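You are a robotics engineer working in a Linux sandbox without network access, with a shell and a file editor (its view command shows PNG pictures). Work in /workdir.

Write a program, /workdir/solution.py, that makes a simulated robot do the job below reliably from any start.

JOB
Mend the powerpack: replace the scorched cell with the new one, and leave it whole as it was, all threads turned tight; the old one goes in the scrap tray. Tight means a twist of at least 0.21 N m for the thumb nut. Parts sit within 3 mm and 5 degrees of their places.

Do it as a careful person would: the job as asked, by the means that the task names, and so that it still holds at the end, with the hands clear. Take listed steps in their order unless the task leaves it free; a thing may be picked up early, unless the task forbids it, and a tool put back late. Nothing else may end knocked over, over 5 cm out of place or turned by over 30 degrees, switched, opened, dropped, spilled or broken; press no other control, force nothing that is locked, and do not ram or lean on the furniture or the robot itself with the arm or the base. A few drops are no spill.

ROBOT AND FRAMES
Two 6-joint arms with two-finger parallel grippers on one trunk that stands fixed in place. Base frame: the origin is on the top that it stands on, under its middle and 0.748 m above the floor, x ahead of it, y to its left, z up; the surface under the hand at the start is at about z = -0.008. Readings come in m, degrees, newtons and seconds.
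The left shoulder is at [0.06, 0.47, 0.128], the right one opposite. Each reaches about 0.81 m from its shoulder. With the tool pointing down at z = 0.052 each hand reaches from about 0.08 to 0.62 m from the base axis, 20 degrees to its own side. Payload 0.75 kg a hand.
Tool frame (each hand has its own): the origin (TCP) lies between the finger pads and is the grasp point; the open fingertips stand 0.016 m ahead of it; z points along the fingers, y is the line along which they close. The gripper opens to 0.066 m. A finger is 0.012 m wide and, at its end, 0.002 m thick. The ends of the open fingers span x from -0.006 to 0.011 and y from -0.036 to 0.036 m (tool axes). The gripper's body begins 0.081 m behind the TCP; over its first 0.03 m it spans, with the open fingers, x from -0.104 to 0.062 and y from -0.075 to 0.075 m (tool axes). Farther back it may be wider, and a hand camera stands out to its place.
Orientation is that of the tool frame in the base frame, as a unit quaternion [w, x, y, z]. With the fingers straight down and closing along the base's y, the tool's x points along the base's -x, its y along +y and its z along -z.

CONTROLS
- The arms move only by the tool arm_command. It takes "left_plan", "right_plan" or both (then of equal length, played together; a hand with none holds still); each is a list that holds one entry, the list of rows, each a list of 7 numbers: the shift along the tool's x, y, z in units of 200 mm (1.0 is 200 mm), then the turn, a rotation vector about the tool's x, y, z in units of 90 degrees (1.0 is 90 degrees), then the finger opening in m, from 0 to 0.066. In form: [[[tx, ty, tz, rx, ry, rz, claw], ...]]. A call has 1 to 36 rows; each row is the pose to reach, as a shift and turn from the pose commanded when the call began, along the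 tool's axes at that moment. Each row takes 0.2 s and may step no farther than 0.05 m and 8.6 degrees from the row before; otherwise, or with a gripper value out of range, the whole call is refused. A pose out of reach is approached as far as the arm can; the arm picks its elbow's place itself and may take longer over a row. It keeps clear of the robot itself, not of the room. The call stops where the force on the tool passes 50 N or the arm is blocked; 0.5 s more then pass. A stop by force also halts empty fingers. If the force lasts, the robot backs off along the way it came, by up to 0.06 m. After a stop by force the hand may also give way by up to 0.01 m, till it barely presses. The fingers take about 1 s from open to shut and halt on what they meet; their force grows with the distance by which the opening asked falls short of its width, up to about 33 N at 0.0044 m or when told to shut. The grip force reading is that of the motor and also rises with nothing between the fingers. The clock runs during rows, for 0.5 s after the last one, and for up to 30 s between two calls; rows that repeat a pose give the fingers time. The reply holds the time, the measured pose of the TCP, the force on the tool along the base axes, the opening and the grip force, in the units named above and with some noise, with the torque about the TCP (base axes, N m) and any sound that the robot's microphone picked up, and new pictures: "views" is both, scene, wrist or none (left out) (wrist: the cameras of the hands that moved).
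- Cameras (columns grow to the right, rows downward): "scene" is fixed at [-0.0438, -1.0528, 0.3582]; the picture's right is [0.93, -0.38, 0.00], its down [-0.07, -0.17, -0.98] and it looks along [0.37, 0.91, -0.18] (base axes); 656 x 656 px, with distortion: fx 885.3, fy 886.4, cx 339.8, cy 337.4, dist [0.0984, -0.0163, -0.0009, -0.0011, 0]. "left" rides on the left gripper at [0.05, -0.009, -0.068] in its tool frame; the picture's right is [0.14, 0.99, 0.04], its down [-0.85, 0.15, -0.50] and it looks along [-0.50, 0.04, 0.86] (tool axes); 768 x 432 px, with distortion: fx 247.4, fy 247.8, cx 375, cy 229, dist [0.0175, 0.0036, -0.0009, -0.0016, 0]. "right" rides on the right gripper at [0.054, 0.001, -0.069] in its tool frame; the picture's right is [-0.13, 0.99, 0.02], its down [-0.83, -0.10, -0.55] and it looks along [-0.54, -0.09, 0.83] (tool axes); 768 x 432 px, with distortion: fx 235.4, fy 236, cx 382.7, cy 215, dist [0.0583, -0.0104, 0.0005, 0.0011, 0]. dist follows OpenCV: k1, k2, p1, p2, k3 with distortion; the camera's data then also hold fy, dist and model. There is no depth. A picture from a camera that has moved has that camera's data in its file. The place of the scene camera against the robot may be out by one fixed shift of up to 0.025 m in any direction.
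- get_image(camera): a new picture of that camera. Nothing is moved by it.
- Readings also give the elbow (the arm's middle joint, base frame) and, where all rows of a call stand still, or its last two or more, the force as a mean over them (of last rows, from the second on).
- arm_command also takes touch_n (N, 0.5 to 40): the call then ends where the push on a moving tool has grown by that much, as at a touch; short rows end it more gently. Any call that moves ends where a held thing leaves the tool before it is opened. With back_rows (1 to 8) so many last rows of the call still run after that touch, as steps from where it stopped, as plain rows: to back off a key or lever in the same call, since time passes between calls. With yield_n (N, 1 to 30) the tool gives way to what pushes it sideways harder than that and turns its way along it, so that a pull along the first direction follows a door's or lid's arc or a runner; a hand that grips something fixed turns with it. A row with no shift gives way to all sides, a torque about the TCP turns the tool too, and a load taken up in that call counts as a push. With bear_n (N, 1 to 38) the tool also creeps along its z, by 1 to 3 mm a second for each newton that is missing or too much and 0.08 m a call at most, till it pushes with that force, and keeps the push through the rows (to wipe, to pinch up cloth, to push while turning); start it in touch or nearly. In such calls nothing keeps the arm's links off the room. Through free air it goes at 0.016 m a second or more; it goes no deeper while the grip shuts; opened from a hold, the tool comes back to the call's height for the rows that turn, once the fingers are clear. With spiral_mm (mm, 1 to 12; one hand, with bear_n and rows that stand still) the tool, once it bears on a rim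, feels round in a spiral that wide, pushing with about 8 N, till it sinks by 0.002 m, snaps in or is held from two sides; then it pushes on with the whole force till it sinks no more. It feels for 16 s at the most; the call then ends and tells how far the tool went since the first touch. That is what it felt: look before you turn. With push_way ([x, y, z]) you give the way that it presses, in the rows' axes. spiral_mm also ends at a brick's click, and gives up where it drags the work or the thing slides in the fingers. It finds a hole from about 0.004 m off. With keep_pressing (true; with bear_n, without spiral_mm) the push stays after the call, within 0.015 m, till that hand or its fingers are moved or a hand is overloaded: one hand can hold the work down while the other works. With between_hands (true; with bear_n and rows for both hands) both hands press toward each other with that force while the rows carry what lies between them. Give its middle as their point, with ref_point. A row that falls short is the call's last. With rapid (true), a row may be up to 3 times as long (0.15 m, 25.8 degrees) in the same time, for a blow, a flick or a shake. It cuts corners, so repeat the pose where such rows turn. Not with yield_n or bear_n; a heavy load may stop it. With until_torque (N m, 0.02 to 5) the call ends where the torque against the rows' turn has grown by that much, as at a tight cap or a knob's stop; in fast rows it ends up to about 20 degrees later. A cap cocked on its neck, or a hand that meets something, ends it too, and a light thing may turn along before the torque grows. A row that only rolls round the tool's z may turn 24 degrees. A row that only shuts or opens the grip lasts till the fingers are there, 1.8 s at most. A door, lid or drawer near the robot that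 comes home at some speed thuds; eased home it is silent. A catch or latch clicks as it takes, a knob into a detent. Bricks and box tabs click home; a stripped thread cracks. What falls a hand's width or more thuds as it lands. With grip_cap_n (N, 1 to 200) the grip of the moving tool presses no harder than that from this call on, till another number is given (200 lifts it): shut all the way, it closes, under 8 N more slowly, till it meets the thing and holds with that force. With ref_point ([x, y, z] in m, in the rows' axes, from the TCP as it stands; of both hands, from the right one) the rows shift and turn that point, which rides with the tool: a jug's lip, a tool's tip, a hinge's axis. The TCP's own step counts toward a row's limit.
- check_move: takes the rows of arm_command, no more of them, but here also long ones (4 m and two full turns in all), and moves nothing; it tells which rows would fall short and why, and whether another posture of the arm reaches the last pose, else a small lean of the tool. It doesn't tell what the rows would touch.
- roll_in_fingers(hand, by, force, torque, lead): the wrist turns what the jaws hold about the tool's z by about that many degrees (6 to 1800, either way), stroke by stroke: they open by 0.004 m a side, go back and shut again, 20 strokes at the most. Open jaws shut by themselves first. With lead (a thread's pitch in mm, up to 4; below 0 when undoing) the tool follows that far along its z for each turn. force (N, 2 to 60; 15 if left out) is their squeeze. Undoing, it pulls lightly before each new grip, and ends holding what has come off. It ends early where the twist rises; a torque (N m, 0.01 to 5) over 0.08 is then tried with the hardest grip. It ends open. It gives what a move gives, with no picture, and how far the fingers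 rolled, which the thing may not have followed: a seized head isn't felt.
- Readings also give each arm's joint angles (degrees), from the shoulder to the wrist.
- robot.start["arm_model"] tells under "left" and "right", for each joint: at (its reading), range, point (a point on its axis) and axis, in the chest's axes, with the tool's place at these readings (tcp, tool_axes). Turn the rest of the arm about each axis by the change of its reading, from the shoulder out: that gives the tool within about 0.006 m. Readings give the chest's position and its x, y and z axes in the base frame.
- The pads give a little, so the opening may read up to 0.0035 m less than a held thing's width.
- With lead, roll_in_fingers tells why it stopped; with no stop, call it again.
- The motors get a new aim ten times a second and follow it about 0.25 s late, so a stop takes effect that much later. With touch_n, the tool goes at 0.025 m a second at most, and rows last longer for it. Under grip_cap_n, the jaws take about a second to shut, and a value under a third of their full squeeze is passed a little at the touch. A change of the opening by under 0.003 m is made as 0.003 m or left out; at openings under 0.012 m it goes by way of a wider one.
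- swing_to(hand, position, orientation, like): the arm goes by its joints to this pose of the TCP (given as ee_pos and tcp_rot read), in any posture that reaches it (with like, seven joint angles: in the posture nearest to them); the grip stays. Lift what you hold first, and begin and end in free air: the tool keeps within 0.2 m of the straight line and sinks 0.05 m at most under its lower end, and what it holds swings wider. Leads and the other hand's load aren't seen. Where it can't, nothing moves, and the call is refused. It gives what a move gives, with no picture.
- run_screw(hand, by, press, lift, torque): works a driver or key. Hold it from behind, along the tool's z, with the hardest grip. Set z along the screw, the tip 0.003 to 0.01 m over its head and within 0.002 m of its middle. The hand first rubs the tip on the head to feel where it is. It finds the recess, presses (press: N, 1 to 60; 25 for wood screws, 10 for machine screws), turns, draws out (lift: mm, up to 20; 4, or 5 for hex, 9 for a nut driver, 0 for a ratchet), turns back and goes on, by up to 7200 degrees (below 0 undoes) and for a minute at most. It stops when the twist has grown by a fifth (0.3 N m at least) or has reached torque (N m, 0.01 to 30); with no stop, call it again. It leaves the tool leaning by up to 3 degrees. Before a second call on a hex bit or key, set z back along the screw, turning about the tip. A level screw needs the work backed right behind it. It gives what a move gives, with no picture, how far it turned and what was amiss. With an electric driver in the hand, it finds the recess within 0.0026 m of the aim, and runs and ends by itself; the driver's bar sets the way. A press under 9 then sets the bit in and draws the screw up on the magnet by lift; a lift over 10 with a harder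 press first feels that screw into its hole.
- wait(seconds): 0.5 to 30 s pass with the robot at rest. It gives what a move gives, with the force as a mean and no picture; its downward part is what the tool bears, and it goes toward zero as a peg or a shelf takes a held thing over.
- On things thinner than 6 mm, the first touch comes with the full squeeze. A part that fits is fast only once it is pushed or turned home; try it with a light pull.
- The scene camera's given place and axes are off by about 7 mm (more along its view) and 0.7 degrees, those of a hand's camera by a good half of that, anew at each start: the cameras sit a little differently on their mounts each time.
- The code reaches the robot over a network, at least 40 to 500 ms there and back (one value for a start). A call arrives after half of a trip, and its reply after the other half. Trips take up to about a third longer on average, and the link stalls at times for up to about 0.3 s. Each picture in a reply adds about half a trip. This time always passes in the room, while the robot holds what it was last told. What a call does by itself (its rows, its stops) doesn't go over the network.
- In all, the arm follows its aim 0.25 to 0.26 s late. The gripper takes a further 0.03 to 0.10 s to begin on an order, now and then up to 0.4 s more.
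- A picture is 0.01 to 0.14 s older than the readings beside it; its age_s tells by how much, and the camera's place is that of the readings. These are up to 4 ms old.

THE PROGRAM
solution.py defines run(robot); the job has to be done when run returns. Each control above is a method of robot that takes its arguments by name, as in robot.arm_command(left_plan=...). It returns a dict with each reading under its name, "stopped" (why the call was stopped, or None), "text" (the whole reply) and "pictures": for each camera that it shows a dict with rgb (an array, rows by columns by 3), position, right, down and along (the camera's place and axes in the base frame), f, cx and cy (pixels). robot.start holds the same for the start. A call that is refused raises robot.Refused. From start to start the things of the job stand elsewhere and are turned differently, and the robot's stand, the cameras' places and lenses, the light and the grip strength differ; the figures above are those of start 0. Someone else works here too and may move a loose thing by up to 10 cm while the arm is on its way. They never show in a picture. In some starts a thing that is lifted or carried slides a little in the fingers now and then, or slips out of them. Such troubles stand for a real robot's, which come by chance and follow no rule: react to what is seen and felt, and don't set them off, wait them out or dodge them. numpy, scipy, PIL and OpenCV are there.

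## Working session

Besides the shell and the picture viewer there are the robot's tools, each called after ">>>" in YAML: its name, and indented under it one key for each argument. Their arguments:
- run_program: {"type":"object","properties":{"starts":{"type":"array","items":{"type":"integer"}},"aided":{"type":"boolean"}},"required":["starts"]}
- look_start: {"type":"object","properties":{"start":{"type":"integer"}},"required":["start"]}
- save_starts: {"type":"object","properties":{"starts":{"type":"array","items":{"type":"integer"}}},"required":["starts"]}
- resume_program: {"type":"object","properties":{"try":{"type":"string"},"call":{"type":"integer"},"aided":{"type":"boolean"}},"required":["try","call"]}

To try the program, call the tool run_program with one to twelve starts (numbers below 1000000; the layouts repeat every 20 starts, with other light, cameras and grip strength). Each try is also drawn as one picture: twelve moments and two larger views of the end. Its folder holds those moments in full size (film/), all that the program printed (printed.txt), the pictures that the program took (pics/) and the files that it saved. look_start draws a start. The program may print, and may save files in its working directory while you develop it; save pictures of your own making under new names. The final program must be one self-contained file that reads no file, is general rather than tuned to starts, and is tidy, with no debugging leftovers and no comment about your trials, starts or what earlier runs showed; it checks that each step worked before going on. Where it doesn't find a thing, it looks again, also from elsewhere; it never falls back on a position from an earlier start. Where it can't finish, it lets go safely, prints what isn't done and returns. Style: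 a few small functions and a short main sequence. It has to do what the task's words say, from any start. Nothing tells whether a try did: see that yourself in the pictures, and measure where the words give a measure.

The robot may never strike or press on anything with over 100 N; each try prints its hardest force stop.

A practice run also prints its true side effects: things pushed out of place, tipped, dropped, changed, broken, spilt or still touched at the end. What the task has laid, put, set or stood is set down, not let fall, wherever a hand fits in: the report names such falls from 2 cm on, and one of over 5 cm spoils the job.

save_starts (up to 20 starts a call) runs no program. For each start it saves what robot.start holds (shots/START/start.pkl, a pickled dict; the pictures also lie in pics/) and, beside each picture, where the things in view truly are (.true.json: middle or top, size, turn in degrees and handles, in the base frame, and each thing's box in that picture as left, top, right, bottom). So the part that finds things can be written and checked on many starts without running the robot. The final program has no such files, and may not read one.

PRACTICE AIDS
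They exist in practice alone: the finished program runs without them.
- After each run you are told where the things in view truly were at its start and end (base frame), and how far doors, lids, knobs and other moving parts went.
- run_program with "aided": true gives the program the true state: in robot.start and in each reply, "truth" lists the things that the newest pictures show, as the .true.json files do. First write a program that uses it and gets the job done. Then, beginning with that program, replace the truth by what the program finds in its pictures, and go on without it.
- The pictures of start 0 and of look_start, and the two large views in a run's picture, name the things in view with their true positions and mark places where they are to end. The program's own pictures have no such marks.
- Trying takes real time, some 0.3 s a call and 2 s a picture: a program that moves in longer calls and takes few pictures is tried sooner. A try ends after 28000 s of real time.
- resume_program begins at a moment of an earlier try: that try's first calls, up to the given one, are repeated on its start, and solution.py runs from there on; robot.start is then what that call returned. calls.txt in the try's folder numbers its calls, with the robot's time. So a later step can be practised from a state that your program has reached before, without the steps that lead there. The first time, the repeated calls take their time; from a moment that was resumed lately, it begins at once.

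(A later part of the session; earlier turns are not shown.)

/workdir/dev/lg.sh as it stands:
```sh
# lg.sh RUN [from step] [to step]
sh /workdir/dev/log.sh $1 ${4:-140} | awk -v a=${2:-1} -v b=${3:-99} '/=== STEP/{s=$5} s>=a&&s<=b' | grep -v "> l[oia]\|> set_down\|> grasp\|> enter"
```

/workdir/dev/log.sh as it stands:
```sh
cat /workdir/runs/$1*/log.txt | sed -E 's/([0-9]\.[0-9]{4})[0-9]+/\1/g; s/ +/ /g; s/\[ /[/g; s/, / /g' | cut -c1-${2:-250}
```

```bash
cd /workdir; cat src/50_bench.py src/55_survey.py
```

```text
# ---------------------------------------------------------------- the bench

ROOM = 0.022
VOXEL = 0.01
AXES = np.arange(-0.15, 0.8, VOXEL), np.arange(-0.63, 0.631, VOXEL), np.arange(0, 0.5, VOXEL)
DETOURS = lattice((0, 1.2, -1.2, 2.4, -2.4), (0, 0.03, 0.06, 0.1, 0.15, -0.05), (0, 0.03, 0.06, 0.1), (0, 0.4, -0.4))
HAND = MM * np.vstack([lattice(*map(np.linspace, *box)) for box in (  # corners and counts of points
    ((-25, -75, -110), (25, 75, -77), (4, 10, 2)), ((-35, -35, -220), (35, 35, -140), (2, 2, 3)),
    ((-104, -22, -145), (-45, 22, -95), (4, 3, 2)), ((40, -15, -80), (62, 15, -56), (2, 2, 2)),
    ((-20, -60, -55), (26, 60, -36), (3, 7, 2)), ((-12, -38, -15), (16, 38, -15), (2, 5, 1)),
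    ((-3, -24, 0), (11, 24, 15), (2, 3, 2)))])


def roomiest(options, room, enough=ROOM):
    """The first of the options that has room enough, or else the one with the most."""
    most, choice = 2 * MM, None
    for option in options:
        gap = room(option)
        if gap >= enough:
            return option
        if gap > most:
            most, choice = gap, option
    if choice is None:
        raise Trouble("there is no room for the hand")
    return choice


def least(gaps):
    """The least of the gaps, not looking past the first that is shut."""
    smallest = np.inf
    for gap in gaps:
        smallest = min(smallest, gap)
        if gap < 2 * MM:
            break
    return smallest


def hold_on(part, lean=0.0, shift=0.0, turn=0.0, roll=0.0):
    """The hand's pose in the frame of the part that it holds; rolled to the side, it holds it edgewise."""
    height, out = (part.pinch.edge, part.pinch.width / 2 - 8) if roll else (part.pinch.height, 0)
    pinch = pose(np.array([shift, 0, height]) * part.size * MM, (roll, 0, 0)) @ down((0, 0, out * MM), turn, lean)
    return pinch @ flat((-1 if part.kind == "nut" else -3) * MM, 0, -8 * MM)


def all_holds(part):
    """The holds on a part as it lies, those first that bring it nearest to standing."""
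    if part.pinch.symmetry > 1:
        return [hold_on(part, lean) for lean in np.radians([25, 0, -25, 45, -45, 90, -90, 135, -135])]
    shifts = np.array([0, 0.5, -0.5, 1, -1]) * part.pinch.play
    leans, rolls = np.radians([0, 25, -25, 45, -45, 180]), np.radians([0, 90, -90] if part.pinch.edge else [0])
    holds = [hold_on(part, lean, shift, *rest) for shift, lean, *rest in product(shifts, leans, (0, np.pi), rolls)]
    return [hold for hold in holds if abs((part.T @ hold)[2, 1]) < 0.72]


def attitude(part, hold):
    """How a part is laid down from that hold: on its foot, or as near to that as the hand can lean."""
    x, y, z = -hold[:3, 2]
    if part.pinch.symmetry > 1:
        T = pose(turn=(0, -np.sign(x) * np.pi / 2 * (z < 0.5), 0)) @ pose(-part.filling().mean(0))
    else:
        roll, most = np.arctan2(y, z), (62 if part.kind == "handle" else 45) * DEG
        T = pose(turn=((roll - np.clip(roll, -most, most)), 0, 0))
    return flat(z=-part.foot(T)) @ T


class Bench:
    """The arms, the known things on the table, and a map of all else that stands there."""

    def __init__(self, robot):
        self.arms = self.left, self.right = Arm(robot, "left", 0), Arm(robot, "right", 25 * DEG)
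        self.pack, self.tray, self.new, self.old = Pack(), Body("tray"), Body("cell"), None
        self.things, self.fixtures, self.clutter, self.origin = [], [], None, None

    @property
    def table(self):
        return self.pack.T[2, 3] if self.origin is None else self.origin[2, 3]

    def others(self, *bodies):
        return [thing for thing in self.things if thing not in bodies]

    def nearest(self, place, favourite=None):
        return min(self.arms, key=lambda arm: abs(norm(place - arm.shoulder) - 0.35) - 0.15 * (arm is favourite))

    def stands(self, thing):
        return tilt_of(thing.T) < DEG and thing.T[2, 3] < self.table + 6 * MM

    def attach(self, part):
        self.things.remove(part)
        self.pack.stack(self.pack.parts + [part])

    def detach(self, part, astray=False):
        self.things.append(part)
        self.pack.stack([other for other in self.pack.parts if other is not part])
        part.free, part.astray = 0.0, astray

    def carve(self, views):
        """Map the clutter: space is free where two views show bare table through it."""
        feet = [flat(*(arm.shoulder + arm.errors[6:9])[:2]) for arm in self.arms]
        self.fixtures = [Body("mast", pose(self.right.errors[6:9] / 2))] + [Body("arm's foot", T) for T in feet]
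        ground = lattice(*AXES[:2], [self.table])
        heights = np.full((len(views), len(ground)), 1.0)
        for (view, height), z in product(zip(views, heights), AXES[2][28::-2]):
            free = view.read(view.bare, ground + (0, 0, z)) > 0.9
            free[free] = view.shows(ground[free] + (0, 0, z), self.things[1:] + self.fixtures[:1])
            height[free] = z
        heights = np.sort(heights, axis=0)[1]
        for thing in self.things + self.fixtures:
            box = thing.filling((2, 2, 2), 0.025)
            heights[((thing.local(ground) > box[0]) & (thing.local(ground) < box[-1])).all(1)] = 0
        heights = heights.reshape(len(AXES[0]), -1)
        heights = np.minimum(heights, np.maximum(grey_opening(heights, 3), 0.08))  # thin spikes are mere blind spots
        heights = np.pad(heights[1:-1, 1:-1], 1, constant_values=1)
        self.clutter = distance_transform_edt(AXES[2] >= heights[..., None], VOXEL) - VOXEL / 2

    def room(self, points, *skip):
        """How near each point comes to anything that stands on the table."""
        voxels = (points - (AXES[0][0], AXES[1][0], self.table)) / VOXEL
        return np.min([map_coordinates(self.clutter, voxels.T, order=1, mode="nearest").T]
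                      + [thing.distance(points) for thing in self.others(*skip) + self.fixtures], axis=0)

    def floor_room(self, thing, T):
        footprint = carry(T, thing.filling((12, 3, 2), 0) * thing.size)
        return self.room(np.r_[footprint, footprint * (1, 1, 0) + (0, 0, self.table + 0.028)], thing).min()

    def hand_room(self, arm, T, *skip):
        """The room round the hand at T; it counts as less near the ends of the arm's reach."""
        wrist, points = arm.wrist(T), carry(T, HAND)
        spare = ROOM + min(1.3 * (REACH - norm(wrist)), 2 * (norm(wrist[:2]) - NEAR)) + MM
        if spare <= 0 or points[HAND[:, 2] < -0.03, 2].min() < self.table + 2 * MM or arm.joints(T, 8 * DEG) is None:
            return 0
        return min(spare, self.room(points, *skip).min())

    def access(self, arm, hold, part, T, *skip):
        """The hand's room to hold the part at T, and T turned for it, facing away from the shoulder if it can."""
        count, best = part.pinch.symmetry, (0, T)
        options = [T @ flat(yaw=2 * np.pi * k / count) for k in range(count)]
        for option in sorted(options, key=lambda option: (option @ hold)[:2, 0] @ (T[:2, 3] - arm.shoulder[:2])):
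            if best[0] < ROOM and (count == 1 or abs((option @ hold)[2, 1]) < 0.15):
                gap = self.hand_room(arm, option @ hold, part, *skip)
                best = (gap, option) if gap > best[0] else best
        return best

    def spot(self, part, users, tilt=np.eye(4)):
        """A free place for the part, well away from the pack, that suits each pair of arm and hold."""
        yaws = [0] if part.pinch.symmetry > 1 and tilt_of(tilt) < DEG else np.radians(range(-180, 180, 30))
        limit = 0.495 if part.pinch.symmetry > 1 else 0.535  # over a round part, the hand needs room to turn
        places = lattice(np.arange(0.04, 0.6, 0.02), np.arange(-0.44, limit, 0.01), [self.table], yaws)
        arms = {arm for arm, _ in users}
        for arm in arms:
            radii = norm(places[:, :2] - arm.shoulder[:2], axis=1)
            places = places[(radii > 0.24) & (radii < (0.52 if len(arms) == 1 else 0.57 + 0.2 * arm.lean))]
        places = places[np.argsort(0.12 * np.abs(places[:, 3]) - places[:, 1] + 0.5 * np.abs(places[:, 0] - 0.42))]

        def gaps(T):
            yield self.floor_room(part, T)
            yield from (self.access(*user, part, T)[0] for user in users)

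        T = roomiest((flat(*place) @ tilt for place in places), lambda T: least(gaps(T)))
        return self.access(*users[0], part, T)[1]

    def travel(self, arm, goal):
        self.park(*(other for other in self.arms if other is not arm))
        self.swing(arm, goal)

    def swing(self, arm, goal):
        """Rise, swing across at the lowest height that is clear, and come down to the goal."""
        start, points = arm.hand, HAND
        if arm.load:
            points = np.r_[HAND, carry(arm.grip, arm.load.filling((10, 3, 3), 0) * arm.load.size - (0, 0, 0.012))]
        low = max(start[2, 3], goal[2, 3])

        def across(z, radius):
            ends = (start, REACH), (start, radius), (goal, radius), (goal, REACH)
            return [arm.joints(arm.within(T, z, span), 0) for T, span in ends]

        def ease(way):
            path = across(*way)
            if any(q is None for q in path):
                return 0
            path = [q for a, b in zip(path, path[1:]) for q in np.linspace(a, b, int(norm(a - b) / 0.07) + 1)]
            swept = np.array([carry(arm.true(q), points) for q in path])
            gaps = np.minimum(self.room(swept, arm.load), swept[..., 2] - self.table + 0.01).min(1)
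            return 1 / (1 + (np.maximum(1 - gaps / ROOM, 0) ** 2).sum())

        heights = np.arange(low, max(low + MM, 0.35), 0.03)
        way = roomiest([(z, radius) for radius in (REACH, 0.36, 0.28) for z in heights], ease, 0.99)
        up, back = ([arm.solve(arm.within(T, z)) for z in np.arange(T[2, 3], way[0], 0.03)[1:]] for T in (start, goal))
        arm.follow(up + across(*way) + back[::-1] + [arm.solve(goal)])

    def park(self, *arms):
        for arm in arms:
            rest = down(arm.out(0, 0.25, 0.3))
            if norm(gap_between(arm.hand, rest)[:3]) > 0.04:
                self.swing(arm, rest)

    def view(self, arm, point, yaw, height=0.11, lean=0.0):
        """Look at the point from above, facing along yaw, from as near as there is room."""
        arm.claw = 0 if arm.load else OPEN
        T = down(point, yaw, lean) @ flat(height / 4, 0, -height)
        options = (arm.within(flat(*point, turn + veer) @ flat(*-point) @ T, T[2, 3] + rise, norm(arm.wrist(T)[:2]) - draw)
                   for veer, draw, rise, turn in DETOURS)

        def room(option):
            sight = unit(carry(inv(option @ arm.mount), point)) @ (0, -0.2, 0.98)
            return min(self.hand_room(arm, option), ROOM + 0.05 * (sight - 0.9))

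        self.travel(arm, roomiest(options, room))
        return arm.look()


# ---------------------------------------------------------------- finding things

SWEEP = np.array([(0.32, turn, 90, -12) for turn in (-5, 15, 35, 55, 75)]
                 + [(0.25, 90, 90, 0), (0.32, 75, 30, 15), (0.32, 75, -25, 20), (0.32, 50, 20, 20), (0.32, 30, 0, 0)])
CLOSE_UPS = np.radians([(0, 0), (60, 10), (110, -10), (150, 0), (30, -15), (0, 20), (-40, 15), (-80, -5), (-140, 0)])


def sweep(arm):
    """Pictures from high above the table; each time from slightly different places."""
    views = []
    for radius, turn, facing, lean in SWEEP * (CHANCE.uniform(0.97, 1.08), DEG, DEG, DEG):
        arm.follow([arm.solve(down(arm.out(turn, radius, 0.32), arm.inward * (turn + facing), lean))])
        views.append(arm.look())
    arm.follow([arm.solve(down(arm.out(0, 0.25, 0.3)))])
    place_camera(arm, views[::2])
    arm.table_colour = table_colour(views)
    return views


def discover(bench, body, views):
    """Put the body where most of the views agree that it stands."""
    found = []
    for view in views:
        body.T = flat(0.3, -0.05, bench.table)
        found.append((find([view], body, bench.things, 0.4), body.T))
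    votes = [sum(score for score, other in found if apart(T, other) < 0.02) + own for own, T in found]
    if max(votes) < 1:
        raise Trouble(f"the {body.kind} is not to be seen")
    body.T = level(found[np.argmax(votes)][1], bench.table)
    bench.things.append(body)


def survey(bench):
    """Calibrate both arms on the pack, find the tray and the new cell, and map the rest."""
    left, right, pack = bench.left, bench.right, bench.pack
    for arm in bench.arms:
        arm.anchor()
        arm.follow([arm.solve(T) for T in (arm.within(arm.hand, 0.32, 0.3), down(arm.out(0, 0.25, 0.3)))])
    rights, lefts = sweep(right), sweep(left)
    pack.T, bench.things = flat(0.3, 0.05), [pack]

    def calibrate_both(*rounds):
        for (arm, views), afresh in product([(left, lefts), (right, rights)], rounds):
            calibrate(arm, pack, views, arm is left, afresh)
        return [*map(left.place, lefts), *map(right.place, rights)]

    bench.carve(calibrate_both(True, False))
    top = pack.world((0, 0, 0.1))
    lefts += [bench.view(left, top, left.bearing(top) + turn, 0.13, lean) for turn, lean in CLOSE_UPS]
    views = calibrate_both(False)
    pack.T = pack.T @ flat(yaw=np.pi * (np.cos(yaw_of(pack.T) - left.bearing(top)) < 0))
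    for part in pack.parts + [bench.new]:
        part.size = pack.size
    for body in (bench.tray, bench.new):
        discover(bench, body, views)
    bench.carve(views)
    bench.origin = pack.T


def seek(bench, body):
    """Look for a thing from three sides, at its last place and round about; a part may have tumbled."""
    slack = STANDING if body in (bench.pack, bench.tray) else TUMBLED
    hints = [bench.pack.seat(body) @ flat(z=z) for z in (0, 7 * MM)] if body.home else []
    near, shift = True, 0
    for _ in range(6):
        point = np.r_[body.middle[:2] + shift, bench.table + 0.02]
        arm = bench.nearest(point)
        views = [bench.view(arm, point, arm.bearing(point) + turn, 0.13 if near else 0.22) for turn in (-1.7, 0, 1.7)]
        found = find(views, body, bench.others(body), 0.15 if near else 0.35, slack, hints) > 0
        if found and near and norm((body.middle - point)[:2]) < 0.06:
            return lay_to_rest(bench, body)
        near, shift = found, CHANCE.uniform(-0.12, 0.12, 2) * (not found)
    raise Trouble(f"the {body.kind} is not to be seen")


def lay_to_rest(bench, body):
    """Tidy the pose of a thing that has been found: level or on its side, on the table or in its seat."""
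    body.astray = False
    if tilt_of(body.T) < 5 * DEG:
        body.T = upright(body)
    elif body.pinch.symmetry > 1 and tilt_of(body.T) < 165 * DEG:
        body.T = body.T @ flat(yaw=np.arctan2(body.T[2, 1], body.T[2, 0]))
    gap = body.foot(body.T) - bench.table
    body.T = flat(z=-gap * (gap < 4 * MM)) @ body.T
    if body.home and bench.pack.seats(body):
        bench.attach(body)
        raise Trouble(f"the {body.kind} lies in its seat")


def locate(bench, arm, body):
    """Look at a thing from close by; if it is not at its place, seek it."""
    for _ in range(4):
        if body.astray:
            seek(bench, body)
        if not bench.stands(body):
            return
        body.T = last = level(body.T, bench.table)
        top = body.world(body.filling().max(0) * (0, 0, 0.8))
        yaw = arm.bearing(top) if body is bench.tray else yaw_of(bench.access(arm, hold_on(body, arm.lean), body, last)[1])
        body.astray = not find([bench.view(arm, top, yaw)], body, bench.others(body))
        body.T = upright(body)
        if not body.astray and apart(body.T, last) < 0.015:
            return
    raise Trouble(f"the {body.kind} is not to be seen")


def upright(body):
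    """The body's pose without the tilt that a fit leaves, its top kept in place."""
    top = flat(z=body.filling().max(0)[2] * body.size)
    return level(body.T @ top) @ inv(top)


def find_scorched(bench):
    """The one cell of the pack whose sleeve is not green."""
    pack, arm = bench.pack, bench.left
    locate(bench, arm, pack)
    middle = pack.world((0, 0, 0.06))
    for side in ENDS:
        view = bench.view(arm, middle, yaw_of(pack.T) + side * np.pi / 2)
        shares = [view.colour_share(Body("cell", pack.seat(cell), pack.size)) for cell in pack.cells]
        least, next_least = sorted(shares)[:2]
        if least < 0.5 * next_least:
            return pack.cells[np.argmin(shares)]
    raise Trouble("no scorched cell is to be seen")
```

```bash
cd /workdir; cat src/60_skills.py src/70_job.py
```

```text
# ---------------------------------------------------------------- handling

IN_SEAT = np.array([2 * MM, 2 * MM, 1.5 * MM, 0.5 * DEG, 0.5 * DEG, 10 * DEG])
STROKE = 315 * DEG
BEARING, TIGHT = 0.18, 0.29  # twists as the wrist reads them, with about 0.05 N m of its own friction
HOLD_DOWN = 22.0


def aim_in_seat(bench, view, part):
    """Correct the pose of a part on the pack by the view."""
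    last, pack, nut = part.T, copy(bench.pack), part.kind == "nut"
    pack.stack([other for other in pack.parts if other is not part])
    shifts = lattice([0], [0], (0, 3 * MM, 6 * MM), (0, 0.4))[:6 if nut else 1]
    guesses = [guess for shift in shifts for guess in around(last @ flat(*shift), 1.5 * MM)]
    if not match([view], part, guesses, [pack], IN_SEAT) and nut:
        bench.detach(part, astray=True)
        raise Trouble("the nut is not to be seen on its stud")
    part.T = level(upright(part), last[2, 3] + 2 * MM if nut else None)


def aim_on_table(bench, view, part):
    """Correct the pose of a loose part by the view."""
    last, others = part.T, bench.others(part)
    if bench.stands(part):
        seen = find([view], part, others)
        part.T = upright(part)
    else:
        seen = match([view], part, around(last, 2 * MM), others, np.repeat([MM, 0.5 * DEG], 3), True)
    part.astray = not seen
    if part.astray or apart(part.T, last) > 0.012:
        raise Trouble(f"the {part.kind} has moved")


def grasp(bench, arm, part, hold):
    """Come down on the part, after a last look, and shut the fingers on it."""
    last, pinch = part.T, part.pinch
    arm.span = (pinch.thickness if abs(hold[2, 1]) > 0.5 else pinch.width) * part.size * MM
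    drift = abs(twist(inv(last @ hold) @ arm.true(arm.hover(last @ hold, 0.015)))[1])  # the hand comes down in an arc
    arm.claw = arm.span + pinch.clearance * MM + 2 * drift
    bench.travel(arm, arm.true(arm.hover(last @ hold, 0.048)))
    (aim_in_seat if part in bench.pack.parts else aim_on_table)(bench, arm.look(), part)
    if pinch.symmetry > 1:
        spin = yaw_of(inv(part.T) @ last)
        part.T = part.T @ flat(yaw=spin - wrap(spin, np.pi / 4) * (part.kind == "nut"))
    goal = part.T @ hold
    arm.follow([arm.hover(goal, 0.04)])
    arm.settle(goal)
    part.astray = True
    arm.dip(goal)
    if arm.hand[2, 3] > goal[2, 3] + 7 * MM:
        raise Trouble(f"the fingers do not get round the {part.kind}")
    arm.set_claw(0)
    if not arm.holds():
        raise Trouble(f"the fingers missed the {part.kind}")
    part.astray = False


def check_load(arm, *others):
    """Make sure that the load is in the fingers, and see how it sits there; they centre and square it."""
    part = arm.load
    if not arm.holds():
        raise Trouble(f"the {part.kind} has slipped out")
    if abs(arm.grip[1, 1]) < 0.5:
        return None
    square = pose(turn=np.cross(arm.grip[:3, 1], (0, np.sign(arm.grip[1, 1]), 0))) @ arm.grip
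    arm.grip = flat(y=-square[1, 3]) @ square
    view, lengthwise = arm.look(), 0.15 * MM if part.pinch.play else 2 * MM
    slides = np.arange(0, part.filling(margin=7 * MM)[:, 2].max() - part.pinch.height * MM, 3 * MM)
    match([view], part, [flat(z=-slide) @ part.T for slide in slides], others,
          np.array([lengthwise, 0.3 * MM, 2 * MM, 0.5 * DEG, 1.5 * DEG, 0.3 * DEG]))
    arm.grip = inv(arm.hand) @ part.T
    return view


def lift(bench, arm):
    """Raise the load slowly, and clear of the studs if it is over the pack."""
    part, pack = arm.load, bench.pack
    part.T = arm.hand @ arm.grip
    over = pack.distance(part.world(part.filling()) * (1, 1, 0)).min() < 0.012
    rise = bench.table + (STUD_TOP * pack.size + 20 if over else 40) * MM - part.foot(part.T)
    if rise > 0 and over:
        arm.slide(flat(z=rise) @ arm.hand)
    elif rise > 0:
        arm.follow([arm.hover(arm.hand, rise)], 0.008)
    check_load(arm)


def set_down(arm, T, tolerance):
    """Lower the load till it rests, and let go if that is at T's height."""
    goal = T @ inv(arm.grip)
    for depth in np.arange(0, tolerance, 4 * MM):
        arm.dip(flat(z=-depth) @ goal, press=PRESS)
        if arm.rests():
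            break
    if not arm.rests() or abs(arm.hand[2, 3] - goal[2, 3]) > tolerance:
        raise Trouble(f"the {arm.load.kind} does not come to rest where it should")
    arm.load.T = flat(*(arm.hand - goal)[:2, 3]) @ T
    let_go(arm)


def let_go(arm):
    part, arm.load = arm.load, None
    arm.set_claw(max(arm.gap, arm.span) + (part.pinch.clearance if part else 10) * MM)


def lay(bench, arm, T):
    bench.travel(arm, arm.true(arm.hover(T @ inv(arm.grip), 0.04)))
    check_load(arm)
    arm.follow([arm.hover(T @ inv(arm.grip), 0.03)])
    arm.load.astray = tilt_of(T) > DEG
    set_down(arm, T, 0.012)
    if abs(arm.hand[2, 1]) > 0.3:  # a finger lies under the part
        arm.slide(flat(*(-0.04 * unit(arm.hand[:2, 2])), 3 * MM) @ arm.hand)


def lay_aside(bench, arm, *users):
    """Lay the load on a free place, as near to standing as its hold allows."""
    part, hold = arm.load, inv(arm.grip)
    tilt = attitude(part, hold)
    users = [(user, inv(tilt) @ next_hold) for user, next_hold in users]
    if part.pinch.symmetry > 1 and tilt_of(tilt) > DEG:
        users = [(arm, hold_on(part, 45 * DEG))]
    lay(bench, arm, bench.spot(part, [(arm, hold), *users], tilt))


def at_seat(bench, part, way):
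    """The part's pose in its seat, turned as the hand faces there: for a nut, ready to turn it that way."""
    T = bench.pack.seat(part)
    bearing = bench.left.bearing(T[:3, 3])
    roll = -way * 143 * DEG if part.kind == "nut" else wrap(yaw_of(T) + np.pi * (part.home[0] < 0) - bearing)
    return flat(*T[:3, 3], bearing + np.clip(roll, -167 * DEG, 167 * DEG))


def pick_up(bench, arm, hold, part):
    """Pick the part up from the table."""
    part.T = bench.access(arm, hold, part, part.T)[1]
    grasp(bench, arm, part, hold)
    arm.load, arm.grip = part, inv(arm.hand) @ part.T
    lift(bench, arm)


def fetch(bench, arm, part):
    """Take the part; if it has tumbled or is out of the arm's reach, it is first set out by any hand and hold."""
    if part in bench.pack.parts:
        return take_out(bench, part)
    plain = arm, hold_on(part, arm.lean)
    for _ in range(4):
        locate(bench, bench.nearest(part.middle, arm), part)
        if bench.stands(part) and bench.access(*plain, part, part.T)[0] > ROOM / 3:
            return pick_up(bench, *plain, part)
        helper, hold = roomiest([(other, hold) for hold in all_holds(part) for other in bench.arms],
                                lambda user: bench.access(*user, part, part.T)[0], ROOM / 2)
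        pick_up(bench, helper, hold, part)
        lay_aside(bench, helper, plain)
    raise Trouble(f"the {arm.side} hand cannot get at the {part.kind}")


def grasp_in_seat(bench, part, way):
    locate(bench, bench.left, bench.pack)
    part.T = at_seat(bench, part, way)
    grasp(bench, bench.left, part, hold_on(part))


def take_out(bench, part):
    """Take the part off the pack."""
    arm, pack = bench.left, bench.pack
    grasp_in_seat(bench, part, 1)
    if part in pack.nuts:
        unscrew(arm, part, pack.seat(part))
    bench.detach(part)
    arm.load, arm.grip = part, inv(arm.hand) @ part.T
    lift(bench, arm)


def stroke(arm, nut, turn, height, force=0.0):
    """Turn the nut that far, or as far as the wrist goes, and return the twist.

    The shoulder bears toward the height. The force presses the pack on the table, lest it turn along.
    """
    if np.sign(turn) * arm.aim[5] > STROKE / 2 - 8 * DEG:
        regrip(arm, np.sign(turn))
    if not arm.holds():
        raise Trouble("the nut has left the fingers")
    start = arm.steady(np.clip((arm.hand[2, 3] - height) / (1.5 * MM), -0.7, 1.6) * (not force))
    turn = np.clip(start[5] + turn, -STROKE / 2, STROKE / 2) - start[5]
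    aims = np.linspace(start, start + turn * ROLL, int(abs(turn) / (23 * DEG)) + 2)
    press = -force * arm.forward(arm.q)[1][2] / STIFFNESS
    nut.free += turn
    arm.play([start + press / 2] * bool(force) + [*(aims + press), aims[-1] + press])
    twist = abs(arm.reply[arm.side + "_wrist_torque"][2])
    if force:
        arm.play([aims[-1] + press / 2, aims[-1]])
    return twist


def regrip(arm, way):
    """Open, roll back by whole flats of the nut, and shut again."""
    back = list(np.linspace(arm.steady(), arm.steady() - way * STROKE * ROLL, 15))
    arm.play(back[:1] * 2 + back + back[-1:] * 2, [0, 0] + [arm.gap + 0.01] * 16 + [0])


def unscrew(arm, nut, seat):
    """Turn the gripped nut off its thread, the hand rising with it."""
    top = (seat @ hold_on(nut))[2, 3] + 7.5 * MM * nut.size
    if not any(stroke(arm, nut, 22 * DEG, top, HOLD_DOWN) < BEARING for _ in range(4)):
        raise Trouble("the nut does not come loose")
    for height in np.minimum(arm.hand[2, 3] + 0.9 * MM * np.arange(1, 11), top):
        stroke(arm, nut, STROKE, height)
    nut.T = flat(*arm.hand[:2, 3], seat[2, 3] + 7.5 * MM * nut.size, yaw_of(arm.hand) + np.pi)


def tighten(arm, nut):
    """Screw the gripped nut down: by whole strokes while it is sure to run free, then feeling the twist."""
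    height, twists = arm.hand[2, 3], [0]
    while twists[-1] < 1.5 * TIGHT and (min(twists[-2:]) < BEARING or np.mean(twists[-2:]) < TIGHT):
        if nut.free < -9 * STROKE or min(twists[-6:]) > BEARING:
            raise Trouble("the nut does not come tight")
        if twists[-1] < BEARING:
            twists.append(stroke(arm, nut, -max(nut.free, 18 * DEG), height))
        else:
            twists.append(stroke(arm, nut, -(12 if twists[-1] < TIGHT else 6) * DEG, height, HOLD_DOWN))
    let_go(arm)


def peck(arm, pack, entry, bores):
    """Set the load lightly on its guides, and tell which of its bores sink onto them."""
    goal, point = entry @ inv(arm.grip), carry(arm.grip, bores.mean(0))
    arm.follow([arm.hover(goal, 0.012)])
    arm.settle(goal, point)
    arm.dip(goal, point, PRESS * (0.8 if len(bores) > 1 else 1))
    check_load(arm, pack)
    return (carry(entry, bores) - carry(arm.load.T, bores))[:, 2] > 2.8 * MM


def enter(arm, pack, entry, bores):
    """Feel for the guides; each try that fails tells something of where they stand."""
    errors = CHANCE.normal(size=(600, 4)) * (1.6 * MM, 1.6 * MM, 0, 0.7 * DEG * (len(bores) > 1))
    entries = [entry] + [entry @ flat(*error) for error in errors]
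    places = np.array([carry(T, bores) for T in entries])
    fits = 0.03 + 0.85 * np.exp(-(norm(places[:, None] - places, axis=-1) / (1.3 * MM)) ** 4)
    odds, best = np.ones(len(entries)), 0
    for _ in range(12):
        sunk = peck(arm, pack, entries[best], bores)
        if sunk.all():
            return
        odds *= np.where(sunk, fits[best], 1 - fits[best]).prod(1)
        best = np.argmax(fits.prod(2) @ odds)
    raise Trouble(f"the {arm.load.kind} does not slip into place")


def aim_at_seat(bench, part):
    """Hold the load over its seat and return the seat's pose as it is seen from there."""
    arm, pack = bench.left, bench.pack
    over = flat(z=((STUD_TOP - part.home[1]) * pack.size + (45 if part in pack.nuts else 28)) * MM)
    bench.travel(arm, over @ at_seat(bench, part, -1) @ inv(arm.grip))
    view = check_load(arm)
    if part not in pack.layers:
        if not match([view], pack, around(pack.T, 1.5 * MM), [part], IN_SEAT * (0.25, 0.25, 1, 0.3, 0.3, 0.03)):
            raise Trouble("the pack has moved")
        pack.T = upright(pack)
    if part in pack.nuts:  # the parts round its stud lie a little off, as their holes have play
        pack.T = level(pack.T, bench.table)
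        stud = Body("stud", pack.seat(part), pack.size)
        match([view], stud, around(stud.T, MM), [part], IN_SEAT * (1, 1, 0.01, 0.1, 0.1, 0.01))
        pack.T = flat(*(stud.T - pack.seat(part))[:2, 3]) @ pack.T
    return at_seat(bench, part, -1)


def mount(bench, part):
    """Fetch the part and slip it into its seat; a nut is started on its thread."""
    arm, pack = bench.left, bench.pack
    locate(bench, arm, pack)
    fetch(bench, arm, part)
    seat = aim_at_seat(bench, part)
    depth, guide = 96 * (part.kind == "hood"), 27.5 if part.kind == "cell" else STUD_TOP
    bores = np.array([(x, 0, depth) for x in (STUDS if part in pack.layers else [0])]) * MM * pack.size
    entry = flat(z=(guide - depth - part.home[1]) * MM * pack.size) @ seat
    if part.kind in ("hood", "cell"):
        arm.settle(level(seat, arm.load.T[2, 3] - 5 * MM) @ inv(arm.grip), arm.grip[:3, 3])
        arm.slide(flat(z=0.02) @ entry @ inv(arm.grip))
    enter(arm, pack, entry, bores)
    if part not in pack.nuts:
        arm.slide(flat(z=8 * MM) @ seat @ inv(arm.grip))
        set_down(arm, seat, 4.5 * MM)
    bench.attach(part)
    if part in pack.nuts:
        arm.load, part.free = None, 6 * STROKE
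        stroke(arm, part, -STROKE, seat[2, 3])
        let_go(arm)


def free_hand(bench, arm):
    """After a mishap, lay aside what the hand still holds, or note where its load went astray."""
    if arm.load and arm.holds():
        lift(bench, arm)
        return lay_aside(bench, arm)
    if arm.load:
        arm.load.T, arm.load.astray = level(arm.hand @ arm.grip, bench.table), True
    if arm.claw == 0:
        let_go(arm)

# ---------------------------------------------------------------- the job

def work_place(bench):
    """The nearest place for the pack where the left hand has room to work on all of it."""
    arm, pack, ghost = bench.left, bench.pack, copy(bench)
    ghost.pack = copy(pack)
    reaches = [(pack.layers[3], 0, 0.17), (pack.layers[0], 0, 0), *product(pack.cells[::5], [0], (0.15, 0)),
               *product(pack.nuts, [0], [0.06]), *product(pack.nuts, np.linspace(-1, 1, 7), [0])]

    def room(T):
        ghost.pack.T = T
        hands = (flat(z=z) @ at_seat(ghost, part, way) @ hold_on(part) for part, way, z in reaches)
        gap = least(bench.hand_room(arm, hand, pack) for hand in hands)
        return gap and min(gap, *(bench.floor_room(pack, between(pack.T, T, k / 4)) * (2 - k / 4) for k in range(1, 5)))

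    shifts = lattice(0.02 * np.arange(-6, 7), 0.02 * np.arange(-4, 10), [0], 15 * DEG * np.arange(-4, 5))
    shifts = shifts[np.argsort(norm(shifts * (1, 1, 1, 0.08), axis=1))]
    return roomiest((flat(x, y) @ pack.T @ flat(yaw=turn) for x, y, _, turn in shifts), room)


def slide_pack(bench, T):
    """Slide the pack along the table, held by its sides; it is too heavy to be lifted."""
    arm, pack = bench.left, bench.pack
    for _ in range(4):
        locate(bench, arm, pack)
        if stride(pack.T, T) < 0.012:
            return
        grasp(bench, arm, pack, hold_on(pack))
        grip = inv(arm.hand) @ pack.T
        arm.haul(level(T, pack.T[2, 3]) @ inv(grip))
        pack.T = level(arm.hand @ grip, bench.table)
        let_go(arm)
    raise Trouble("the pack does not slide to its place")


def bring_pack_into_reach(bench):
    slide_pack(bench, work_place(bench))


def put_pack_back(bench):
    slide_pack(bench, bench.origin)


def take_off(bench, part, *helpers):
    place = bench.spot(part, [(arm, hold_on(part, arm.lean)) for arm in (bench.left, *helpers)])
    fetch(bench, bench.left, part)
    lay(bench, bench.left, place)


def scrap_old_cell(bench):
    def in_tray(arm):
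        floor = level(bench.tray.T, bench.table + 3 * MM)
        places = (bench.access(arm, hold_on(old, arm.lean), old, floor @ flat(x), bench.tray) for x in (0, 0.025, -0.025))
        return max(places, key=lambda place: min(place[0], ROOM))

    old = bench.old = bench.old or find_scorched(bench)
    old.kind = "old cell"
    arm = max(bench.arms, key=lambda arm: min(in_tray(arm)[0], ROOM))
    if arm is bench.right and old in bench.pack.parts:
        take_off(bench, old, arm)
    fetch(bench, arm, old)
    locate(bench, arm, bench.tray)
    lay(bench, arm, in_tray(arm)[1])
    locate(bench, arm, bench.tray)
    if bench.tray.distance(old.world((0, 0, 0.01))):
        raise Trouble("the old cell is not in the tray")


def fit_new_cell(bench):
    bench.new.home = bench.old.home
    put_on(bench, bench.new)


def put_on(bench, part):
    if part not in bench.pack.parts:
        mount(bench, part)
    if part in bench.pack.nuts:
        grasp_in_seat(bench, part, -1)
        tighten(bench.left, part)


def clear_hands(bench):
    bench.park(*bench.arms)


def attempt(bench, step, *parts):
    """Do a step, beginning it anew after a mishap; True once it has worked."""
    for _ in range(8):
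        try:
            for arm in bench.arms:
                free_hand(bench, arm)
            step(bench, *parts)
            return True
        except (Trouble, bench.left.robot.Refused) as trouble:
            print(f"{title(step, *parts)}: {trouble}")
    return False


def title(step, *parts):
    return " ".join(step.__name__.split("_") + [part.kind for part in parts])


def run(robot):
    bench = Bench(robot)
    nuts, layers = bench.pack.nuts, bench.pack.layers
    steps = [(survey,), (bring_pack_into_reach,),
             *[(take_off, part) for part in nuts + layers[::-1]],
             (scrap_old_cell,), (fit_new_cell,),
             *[(put_on, part) for part in layers + nuts[::-1]],
             (put_pack_back,)]
    while steps and attempt(bench, *steps[0]):
        del steps[0]
    attempt(bench, clear_hands)
    if steps:
        print("Not done:", ", ".join(title(*step) for step in steps))
```

```bash
cd /workdir; cat dev/rm.py; cat dev/tracing.py; cat dev/go.sh; cat dev/sum.py
```

```text
"""offline re-match harness"""
import sys,os
from sv import *
import mend
from mend import *
np.set_printoptions(precision=1)
NAMES={'pack':'base','old cell':'scorch'}
def load(run,n):
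    d=glob.glob(f'/workdir/runs/{run}*')[0];f=open(f'{d}/ov/{n}.pkl','rb');D=pickle.load(f);ms=[]
    while 1:
        try:ms.append(pickle.load(f))
        except EOFError:break
    D['run']=run;return D,ms
def mkview(D,tab=1):
    v=View(dict(D['pic'],rgb=cv2.imdecode(D['png'],1)),D['T']);v.q,v.gap,v.truth,v.hand=D['q'],D['gap'],D['truth'],D['hand']
    v.blinds=[Body('fingers',D['hand'],pieces=fingers(D['gap'])[0])]
    if tab:
        key=D['run'],D['side']
        if D.get('table') is None and key not in TAB:
            r={'030':'028','033':'032'}.get(D['run'],D['run']);TAB[key]=table_colour([mkview(d,0) for d,_ in[load(r,n) for n in range(1,19)] if d['side']==D['side']])
        v.table=TAB[key] if D.get('table') is None else D['table']
    return v
TAB={}
def fresh(b):
    if b.kind=='pack':b.stack(b.parts)
    else:b.shape(SHAPES[b.kind])
def matches(run,kinds):
    d=glob.glob(f'/workdir/runs/{run}*')[0]
    for n in sorted(int(os.path.basename(p)[:-4]) for p in glob.glob(d+'/ov/*.pkl')):
        D,ms=load(run,n)
        for m in ms:
            if m[0].kind in kinds:yield n,mkview(D),m
def tru(v,b):
    ts=[t for t in v.truth if NAMES.get(b.kind,b.kind) in t['name']]
    return min(ts,key=lambda t:norm(t['centre'][:2]-b.T[:2,3])) if ts else None
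def err(v,b):
    t=tru(v,b)
    return np.full(3,np.nan) if t is None else (carry(b.T,(0,0,HEIGHT[b.kind]*b.size/2e3))-t['centre'])*1e3
HEIGHT={'pack':129.5,'cell':65,'old cell':65,'nut':16.5,'bar':8,'pad':10,'board':13,'hood':99,'handle':34,'tray':29}
def state(run,k):
    S=pickle.load(open(glob.glob(f'/workdir/runs/{run}*')[0]+f'/state{k}.pkl','rb'));B=S[2]
    for b in B.things+B.pack.parts:fresh(b)
    for a in B.arms:a.limits[4,0]=8*DEG
    B.fixtures=[Body("mast",pose(B.right.errors[6:9]/2))]+[Body("arm's foot",flat(*(arm.shoulder+arm.errors[6:9])[:2])) for arm in B.arms]
    return S
def recarve(run):
    n,p,B=state(run,1);B.carve([mkview(load(run,k)[0]) for k in range(1,p+1)]);return B.clutter.astype('float32')
def cmap(B,extra=()):
    H=(B.clutter<0).sum(2)
    im=cv2.applyColorMap(np.clip(H*16,0,255).astype('uint8'),cv2.COLORMAP_JET)[:,:,::-1]
    im=cv2.resize(im,None,fx=6,fy=6,interpolation=cv2.INTER_NEAREST).copy()
    def px(p):return int((p[1]-AXES[1][0])/VOXEL*6+3),int((p[0]-AXES[0][0])/VOXEL*6+3)
    for t in B.things+list(extra):
        c=t.world(t.filling((2,2,1),0))[[0,1,3,2]];cv2.polylines(im,[np.array([px(x) for x in c])],True,(255,255,255) if t in B.things else (255,0,255),1)
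    return im[::-1,::-1]
"""dev only: tracing wrapper round mend"""
import mend,pickle,numpy as np,cv2,os,time,functools,sys
from rec import Rec
from sv import draw
np.set_printoptions(precision=1,suppress=True,linewidth=250)
U=np.repeat([1e-3,np.pi/180],3);R=None;depth=[0]
def fmt(x):
    if isinstance(x,np.ndarray):return str(mend.twist(x)/U if x[2,2]>0 else np.r_[x[:3,3]*1e3,np.degrees(np.arctan2(-x[0,1],x[1,1]))]) if x.shape==(4,4) else str(x) if x.ndim==1 else '..'
    if isinstance(x,mend.Body):return x.kind
    if isinstance(x,mend.Arm):return x.side
    if isinstance(x,(float,np.floating)):return f'{x:.3f}'
    return str(x) if isinstance(x,(int,str,bool,np.bool_)) else ''
class Abort(Exception):pass
NT=[0,3]
def log(*a):R.log(' '*depth[0],*a)
def hook(owner,name,after=None,before=True):
    f=getattr(owner,name,None)
    if f is None:return
    @functools.wraps(f)
    def g(*a,**k):
        if before:log('>',name,*map(fmt,a),f't{R.t:.0f}')
        depth[0]+=1
        try:r=f(*a,**k)
        except mend.Trouble as e:
            if not hasattr(e,'told'):
                log('TROUBLE in',name,e);e.told=1
            raise
        finally:depth[0]-=1
        if after:
            s=after(r,*a,**k)
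            if s:log(name,s)
        return r
    setattr(owner,name,g)
NAMES={'pack':'base','old cell':'scorch','tray':'tray','nut':'nut'}
def truth(b):
    ts=[t for t in R.truth_now if NAMES.get(b.kind,b.kind) in t['name']]
    if not ts:return ''
    t=min(ts,key=lambda t:np.linalg.norm(t['centre'][:2]-b.middle[:2]))
    return f"err{(np.r_[b.middle[:2],b.foot(b.T)]-np.r_[t['centre'][:2],t['foot_top_z'][0]])*1e3} tilt{t['tilt']}"
def install(robot):
    global R
    R=Rec(robot);os.makedirs('ov',exist_ok=True);quiet=[0]
    look=mend.Arm.look
    def look2(a):
        v=look(a);v.n=R.npic;v.truth=R.truth_now
        pickle.dump(dict(table=v.table,T=v.T,q=v.q,gap=v.gap,hand=a.hand,side=a.side,truth=v.truth,pic={k:x for k,x in v.picture.items() if k!='rgb'},png=cv2.imencode('.png',v.picture['rgb'])[1]),open(f'ov/{v.n}.pkl','wb'));return v
    mend.Arm.look=look2
    match=mend.match
    def match2(vs,b,guesses,others,*a,**k):
        T0=b.T;s=match(vs,b,guesses,others,*a,**k)
        for v in vs:
            if not hasattr(v,'im'):v.im=v.picture['rgb'].copy()
            if s or not quiet[0]:
                draw(v.im,v,b,(0,255,0) if s else (255,0,255),others);cv2.imwrite(f'ov/{v.n}.jpg',v.im[:,:,::-1],[1,92])
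            if not quiet[0]:
                with open(f'ov/{v.n}.pkl','ab') as f:pickle.dump((b,T0,guesses,others,a,k,s),f)
        if not quiet[0]:
            log('match',b.kind,f'{s:.2f} c{b.kind!="stud" and v.colour_share(b,others):.2f}','d',mend.twist(np.linalg.inv(T0)@b.T)/U,truth(b),f'mytilt{mend.tilt_of(b.T)/U[3]:.0f}'*(len(vs)>1))
        return s
    mend.match=match2
    for n in('calibrate','discover'):
        def mk(f):
            def g(*a,**k):
                quiet[0]=1
                try:return f(*a,**k)
                finally:quiet[0]=0
            return g
        setattr(mend,n,mk(getattr(mend,n)))
    hook(mend,'adjust',lambda r,a,p,s,m:f'{a.side} {r}',False)
    hook(mend,'calibrate',lambda r,a,p,*k:f'{a.errors[:6]/U[3]} {a.errors[6:12]*1e3} {a.errors[12:]/U[3]} s{p.size:.3f} {fmt(p.T)} {truth(p)} '+str([round(t["size"][0]/.22,3) for t in R.truth_now if 'base' in t['name']]),False)
    hook(mend,'discover',lambda r,B,b,v:f'{b.kind} {fmt(b.T)}',False)
    hook(mend,'place_camera',lambda r,a,v:f'{a.mount[:3,3]*1e3} given {(np.linalg.inv(a.read_pose(R.start))@mend.camera_pose(R.start["pictures"][a.side]))[:3,3]*1e3}',False)
    err=lambda r,a,G,p=(0,0,0),*x,**k:f'{mend.gap_between(G@mend.pose(p),a.hand@mend.pose(p))/U} lag{(a.aim-a.q)[1]/U[3]:.2f}'
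    hook(mend.Arm,'dip',err,False);hook(mend.Arm,'slide',err,False);hook(mend.Arm,'haul',err,False)
    def st(r,a,G,p=(0,0,0),*x,**k):return str(mend.gap_between(G@mend.pose(p),a.true(a.landing(G,p))@mend.pose(p))/U)
    hook(mend.Arm,'settle',st,False)
    hook(mend.Arm,'wiggle',lambda r,a:fmt(a.hand),False)
    hook(mend.Arm,'set_claw',lambda r,a,o:not o and f'gap {a.gap}',False)
    hook(mend.Bench,'spot',lambda r,*a:fmt(r),False)
    def cl(r,a,*x):
        G=a.grip@mend.flat(z=a.load.pinch.height*a.load.size/1e3);return f'x{G[0,3]*1e3:.1f} z{G[2,3]*1e3:.1f} pitch{G[0,2]/U[3]:.1f}'
    hook(mend,'check_load',cl,False)
    hook(mend,'find_scorched',lambda r,*a:str(r.home),False)
    hook(mend,'stroke',lambda r,a,n,t,*x,**k:f'{t/U[3]:.0f} tq {r} free {n.free/U[3]:.0f} {fmt(a.hand)} gap {a.gap} lag{(a.aim-a.q)[[1,5]]/U[3]}',False)
    hook(mend,'twist_home',lambda r,a,*x,**k:f'{r} {a.reply["left_wrist_torque"]} {fmt(a.hand)} gap {a.gap} lag{(a.aim-a.q)/U[3]}',False)
    for n in('seek','lay_aside','locate','grasp','lay','enter','lift','set_down'):hook(mend,n)
    return R
def run(robot,resume=None,stop=99,skip=()):
    R=install(robot);att=mend.attempt;k=[-1];first=0
    if resume:
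        first=resume[1];R.n,R.npic,bench=pickle.load(open(f'/workdir/runs/{resume[0]}/state{first}.pkl','rb'))
        for a in bench.arms:a.robot=R
        for b in bench.things+bench.pack.parts:b.stack(b.parts) if b.kind=='pack' else b.shape(mend.SHAPES[b.kind])
        B=mend.Bench;init=B.__init__;B.__init__=lambda s,r:s.__dict__.update(bench.__dict__)
    def attempt(bench,step,*a):
        k[0]+=1;NT[0]=0
        if k[0]<first or k[0] in skip:return True
        for x in bench.arms:x.robot=None
        if bench.clutter is not None:bench.clutter=bench.clutter.astype('float32')
        pickle.dump((R.n,R.npic,bench),open(f'state{k[0]}.pkl','wb'))
        for x in bench.arms:x.robot=R
        if k[0]>=stop:return True
        log('=== STEP',k[0],step.__name__,*map(fmt,a),f't{R.t:.0f} cpu{time.process_time():.0f}');return att(bench,step,*a)
    mend.attempt=attempt
    def say(*a):
        print(*a);log('SAID',*a);NT[0]+=1
        if NT[0]>NT[1]-2*(k[0]==0):raise Abort
    mend.print=say
    try:mend.run(R)
    except Abort:print('dev abort')
    log('END',f't{R.t:.0f} cpu{time.process_time():.0f}')
# go.sh [RUN STEP] [stop] : write the dev solution; env SKIP=list of steps to skip
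sh /workdir/dev/build.sh; cd /workdir; S=/workdir/snap/$(date +%d%H%M%S); mkdir -p $S; cp dev/mend.py dev/tracing.py $S
A=""; if [ -n "$2" ]; then D=$(basename $(ls -d runs/$1* | head -1)); A=",resume=('$D',$2)"; [ -n "$3" ] && A="$A,stop=$3"; grep "STEP $2 " runs/$D/log.txt; fi
printf "import sys; sys.path[:0]=['$S','/workdir/dev']\nimport tracing\ndef run(robot): tracing.run(robot$A,skip=[$SKIP])\n" > solution.py
# sum.py RUN : a short account of a traced run
import sys,glob,re
for pat in sys.argv[1:]:
  for d in sorted(glob.glob(f'/workdir/runs/{pat}*')):
    L=open(d+'/log.txt').read().split('\n');print('##',d[14:]);steps=[]
    for l in L:
        if '=== STEP' in l:steps.append([l])
        elif steps:steps[-1].append(l)
    for S in steps:
        T='\n'.join(S);h=re.sub(r'\s+',' ',S[0].replace('=== STEP','')).split(' cpu')[0]
        sc={}
        for k,s in re.findall(r'match ([a-z ]+) (\d\.\d\d)',T):sc[k]=min(sc.get(k,9),float(s))
        low={k:s for k,s in sc.items() if s<{'pack':.62,'stud':.6}.get(k,.55)}
        tq=re.findall(r'stroke (-?\d+) tq (\S+) free (\S+)',T);o=[]
        if low:o.append(f'LOW{low}')
        if tq:o.append('tq '+' '.join(t[1] for t in (tq[-4:] if tq[0][0][0]=='-' else [t for t in tq if t[0]=='22']))+(f' free{tq[-1][2]} max{max([0]+[float(t[1]) for t in tq[:-4]])}' if tq[0][0][0]=='-' else ''))
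        if '> enter' in T:
            E=T.split('> enter')[-1].split('slide')[0].split('stroke')[0];n=E.count('dip');w=E.count('wiggle')
            if n>1 or w:o.append(f'pecks{n} wig{w}')
        cl=re.findall(r'check_load x(\S+) z(\S+) pitch(\S+)',T)
        if cl:
            z=[float(c[1]) for c in cl];x=[float(c[0]) for c in cl];p=[float(c[2]) for c in cl]
            if max(z)>11 or min(z)<5.5 or max(x)-min(x)>3:o.append(f'x{min(x)}..{max(x)} z{min(z)}..{max(z)} p{min(p)}..{max(p)}')
        o+=[re.sub(r'\s+SAID [a-z ]*:','',l) for l in S if 'SAID' in l]
        if T.count('> seek'):o.append(f'seek{T.count("> seek")}')
        if 'leant' in T:o.append('LEANT')
        if o:print(h,*o)
    print(L[-2][:80])
```

```bash
cd /workdir; sh dev/lg.sh 055_start66 18 19 220 | grep -v 'stroke\|settle' | head -50
```

```text
[635 p137] === STEP 18 put_pack_back t1545 cpu137
[637 p138] match pack 0.62 c0.63 d [1.5 1.7 -0.6 -0. 0.2 0.3] err[10.7 -6.9 2.2] tilt0 
[639 p139] match pack 0.59 c0.57 d [0.8 -0.3 -0.1 -0. -0.1 -0.1] err[11.2 -7.8 2.5] tilt0 
[644 p139] dip [-0.5 -0.3 -1. -0.1 0. 0.1] lag-0.25
[645 p139] set_claw gap 0.0555
[646 p139] haul [-0.8 -1.2 0.3 -0.1 -0.1 -1.3] lag-2.90
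[649 p140] match pack 0.72 c0.65 d [-13.2 -0. -0.5 -0.7 -0.1 -180. ] err[2. 1.9 1.8] tilt0 
[651 p141] match pack 0.71 c0.52 d [0.2 -0.3 -0.2 -0. 0.2 -0.1] err[2.8 1.2 2.2] tilt0 
[654 p141] dip [0.3 0.4 -0.1 -0.1 0.1 0. ] lag-0.14
[655 p141] set_claw gap 0.0555
[656 p141] haul [0.1 -0.9 -0.4 0.1 -0.1 -0.1] lag-1.15
[659 p142] match pack 0.73 c0.63 d [-2.3 0.5 -0.1 -0. 0.4 0.1] err[2.4 1.5 2.4] tilt0 
[659 p142] === STEP 19 clear_hands t1595 cpu145
[660 p142] END t1602 cpu145
```

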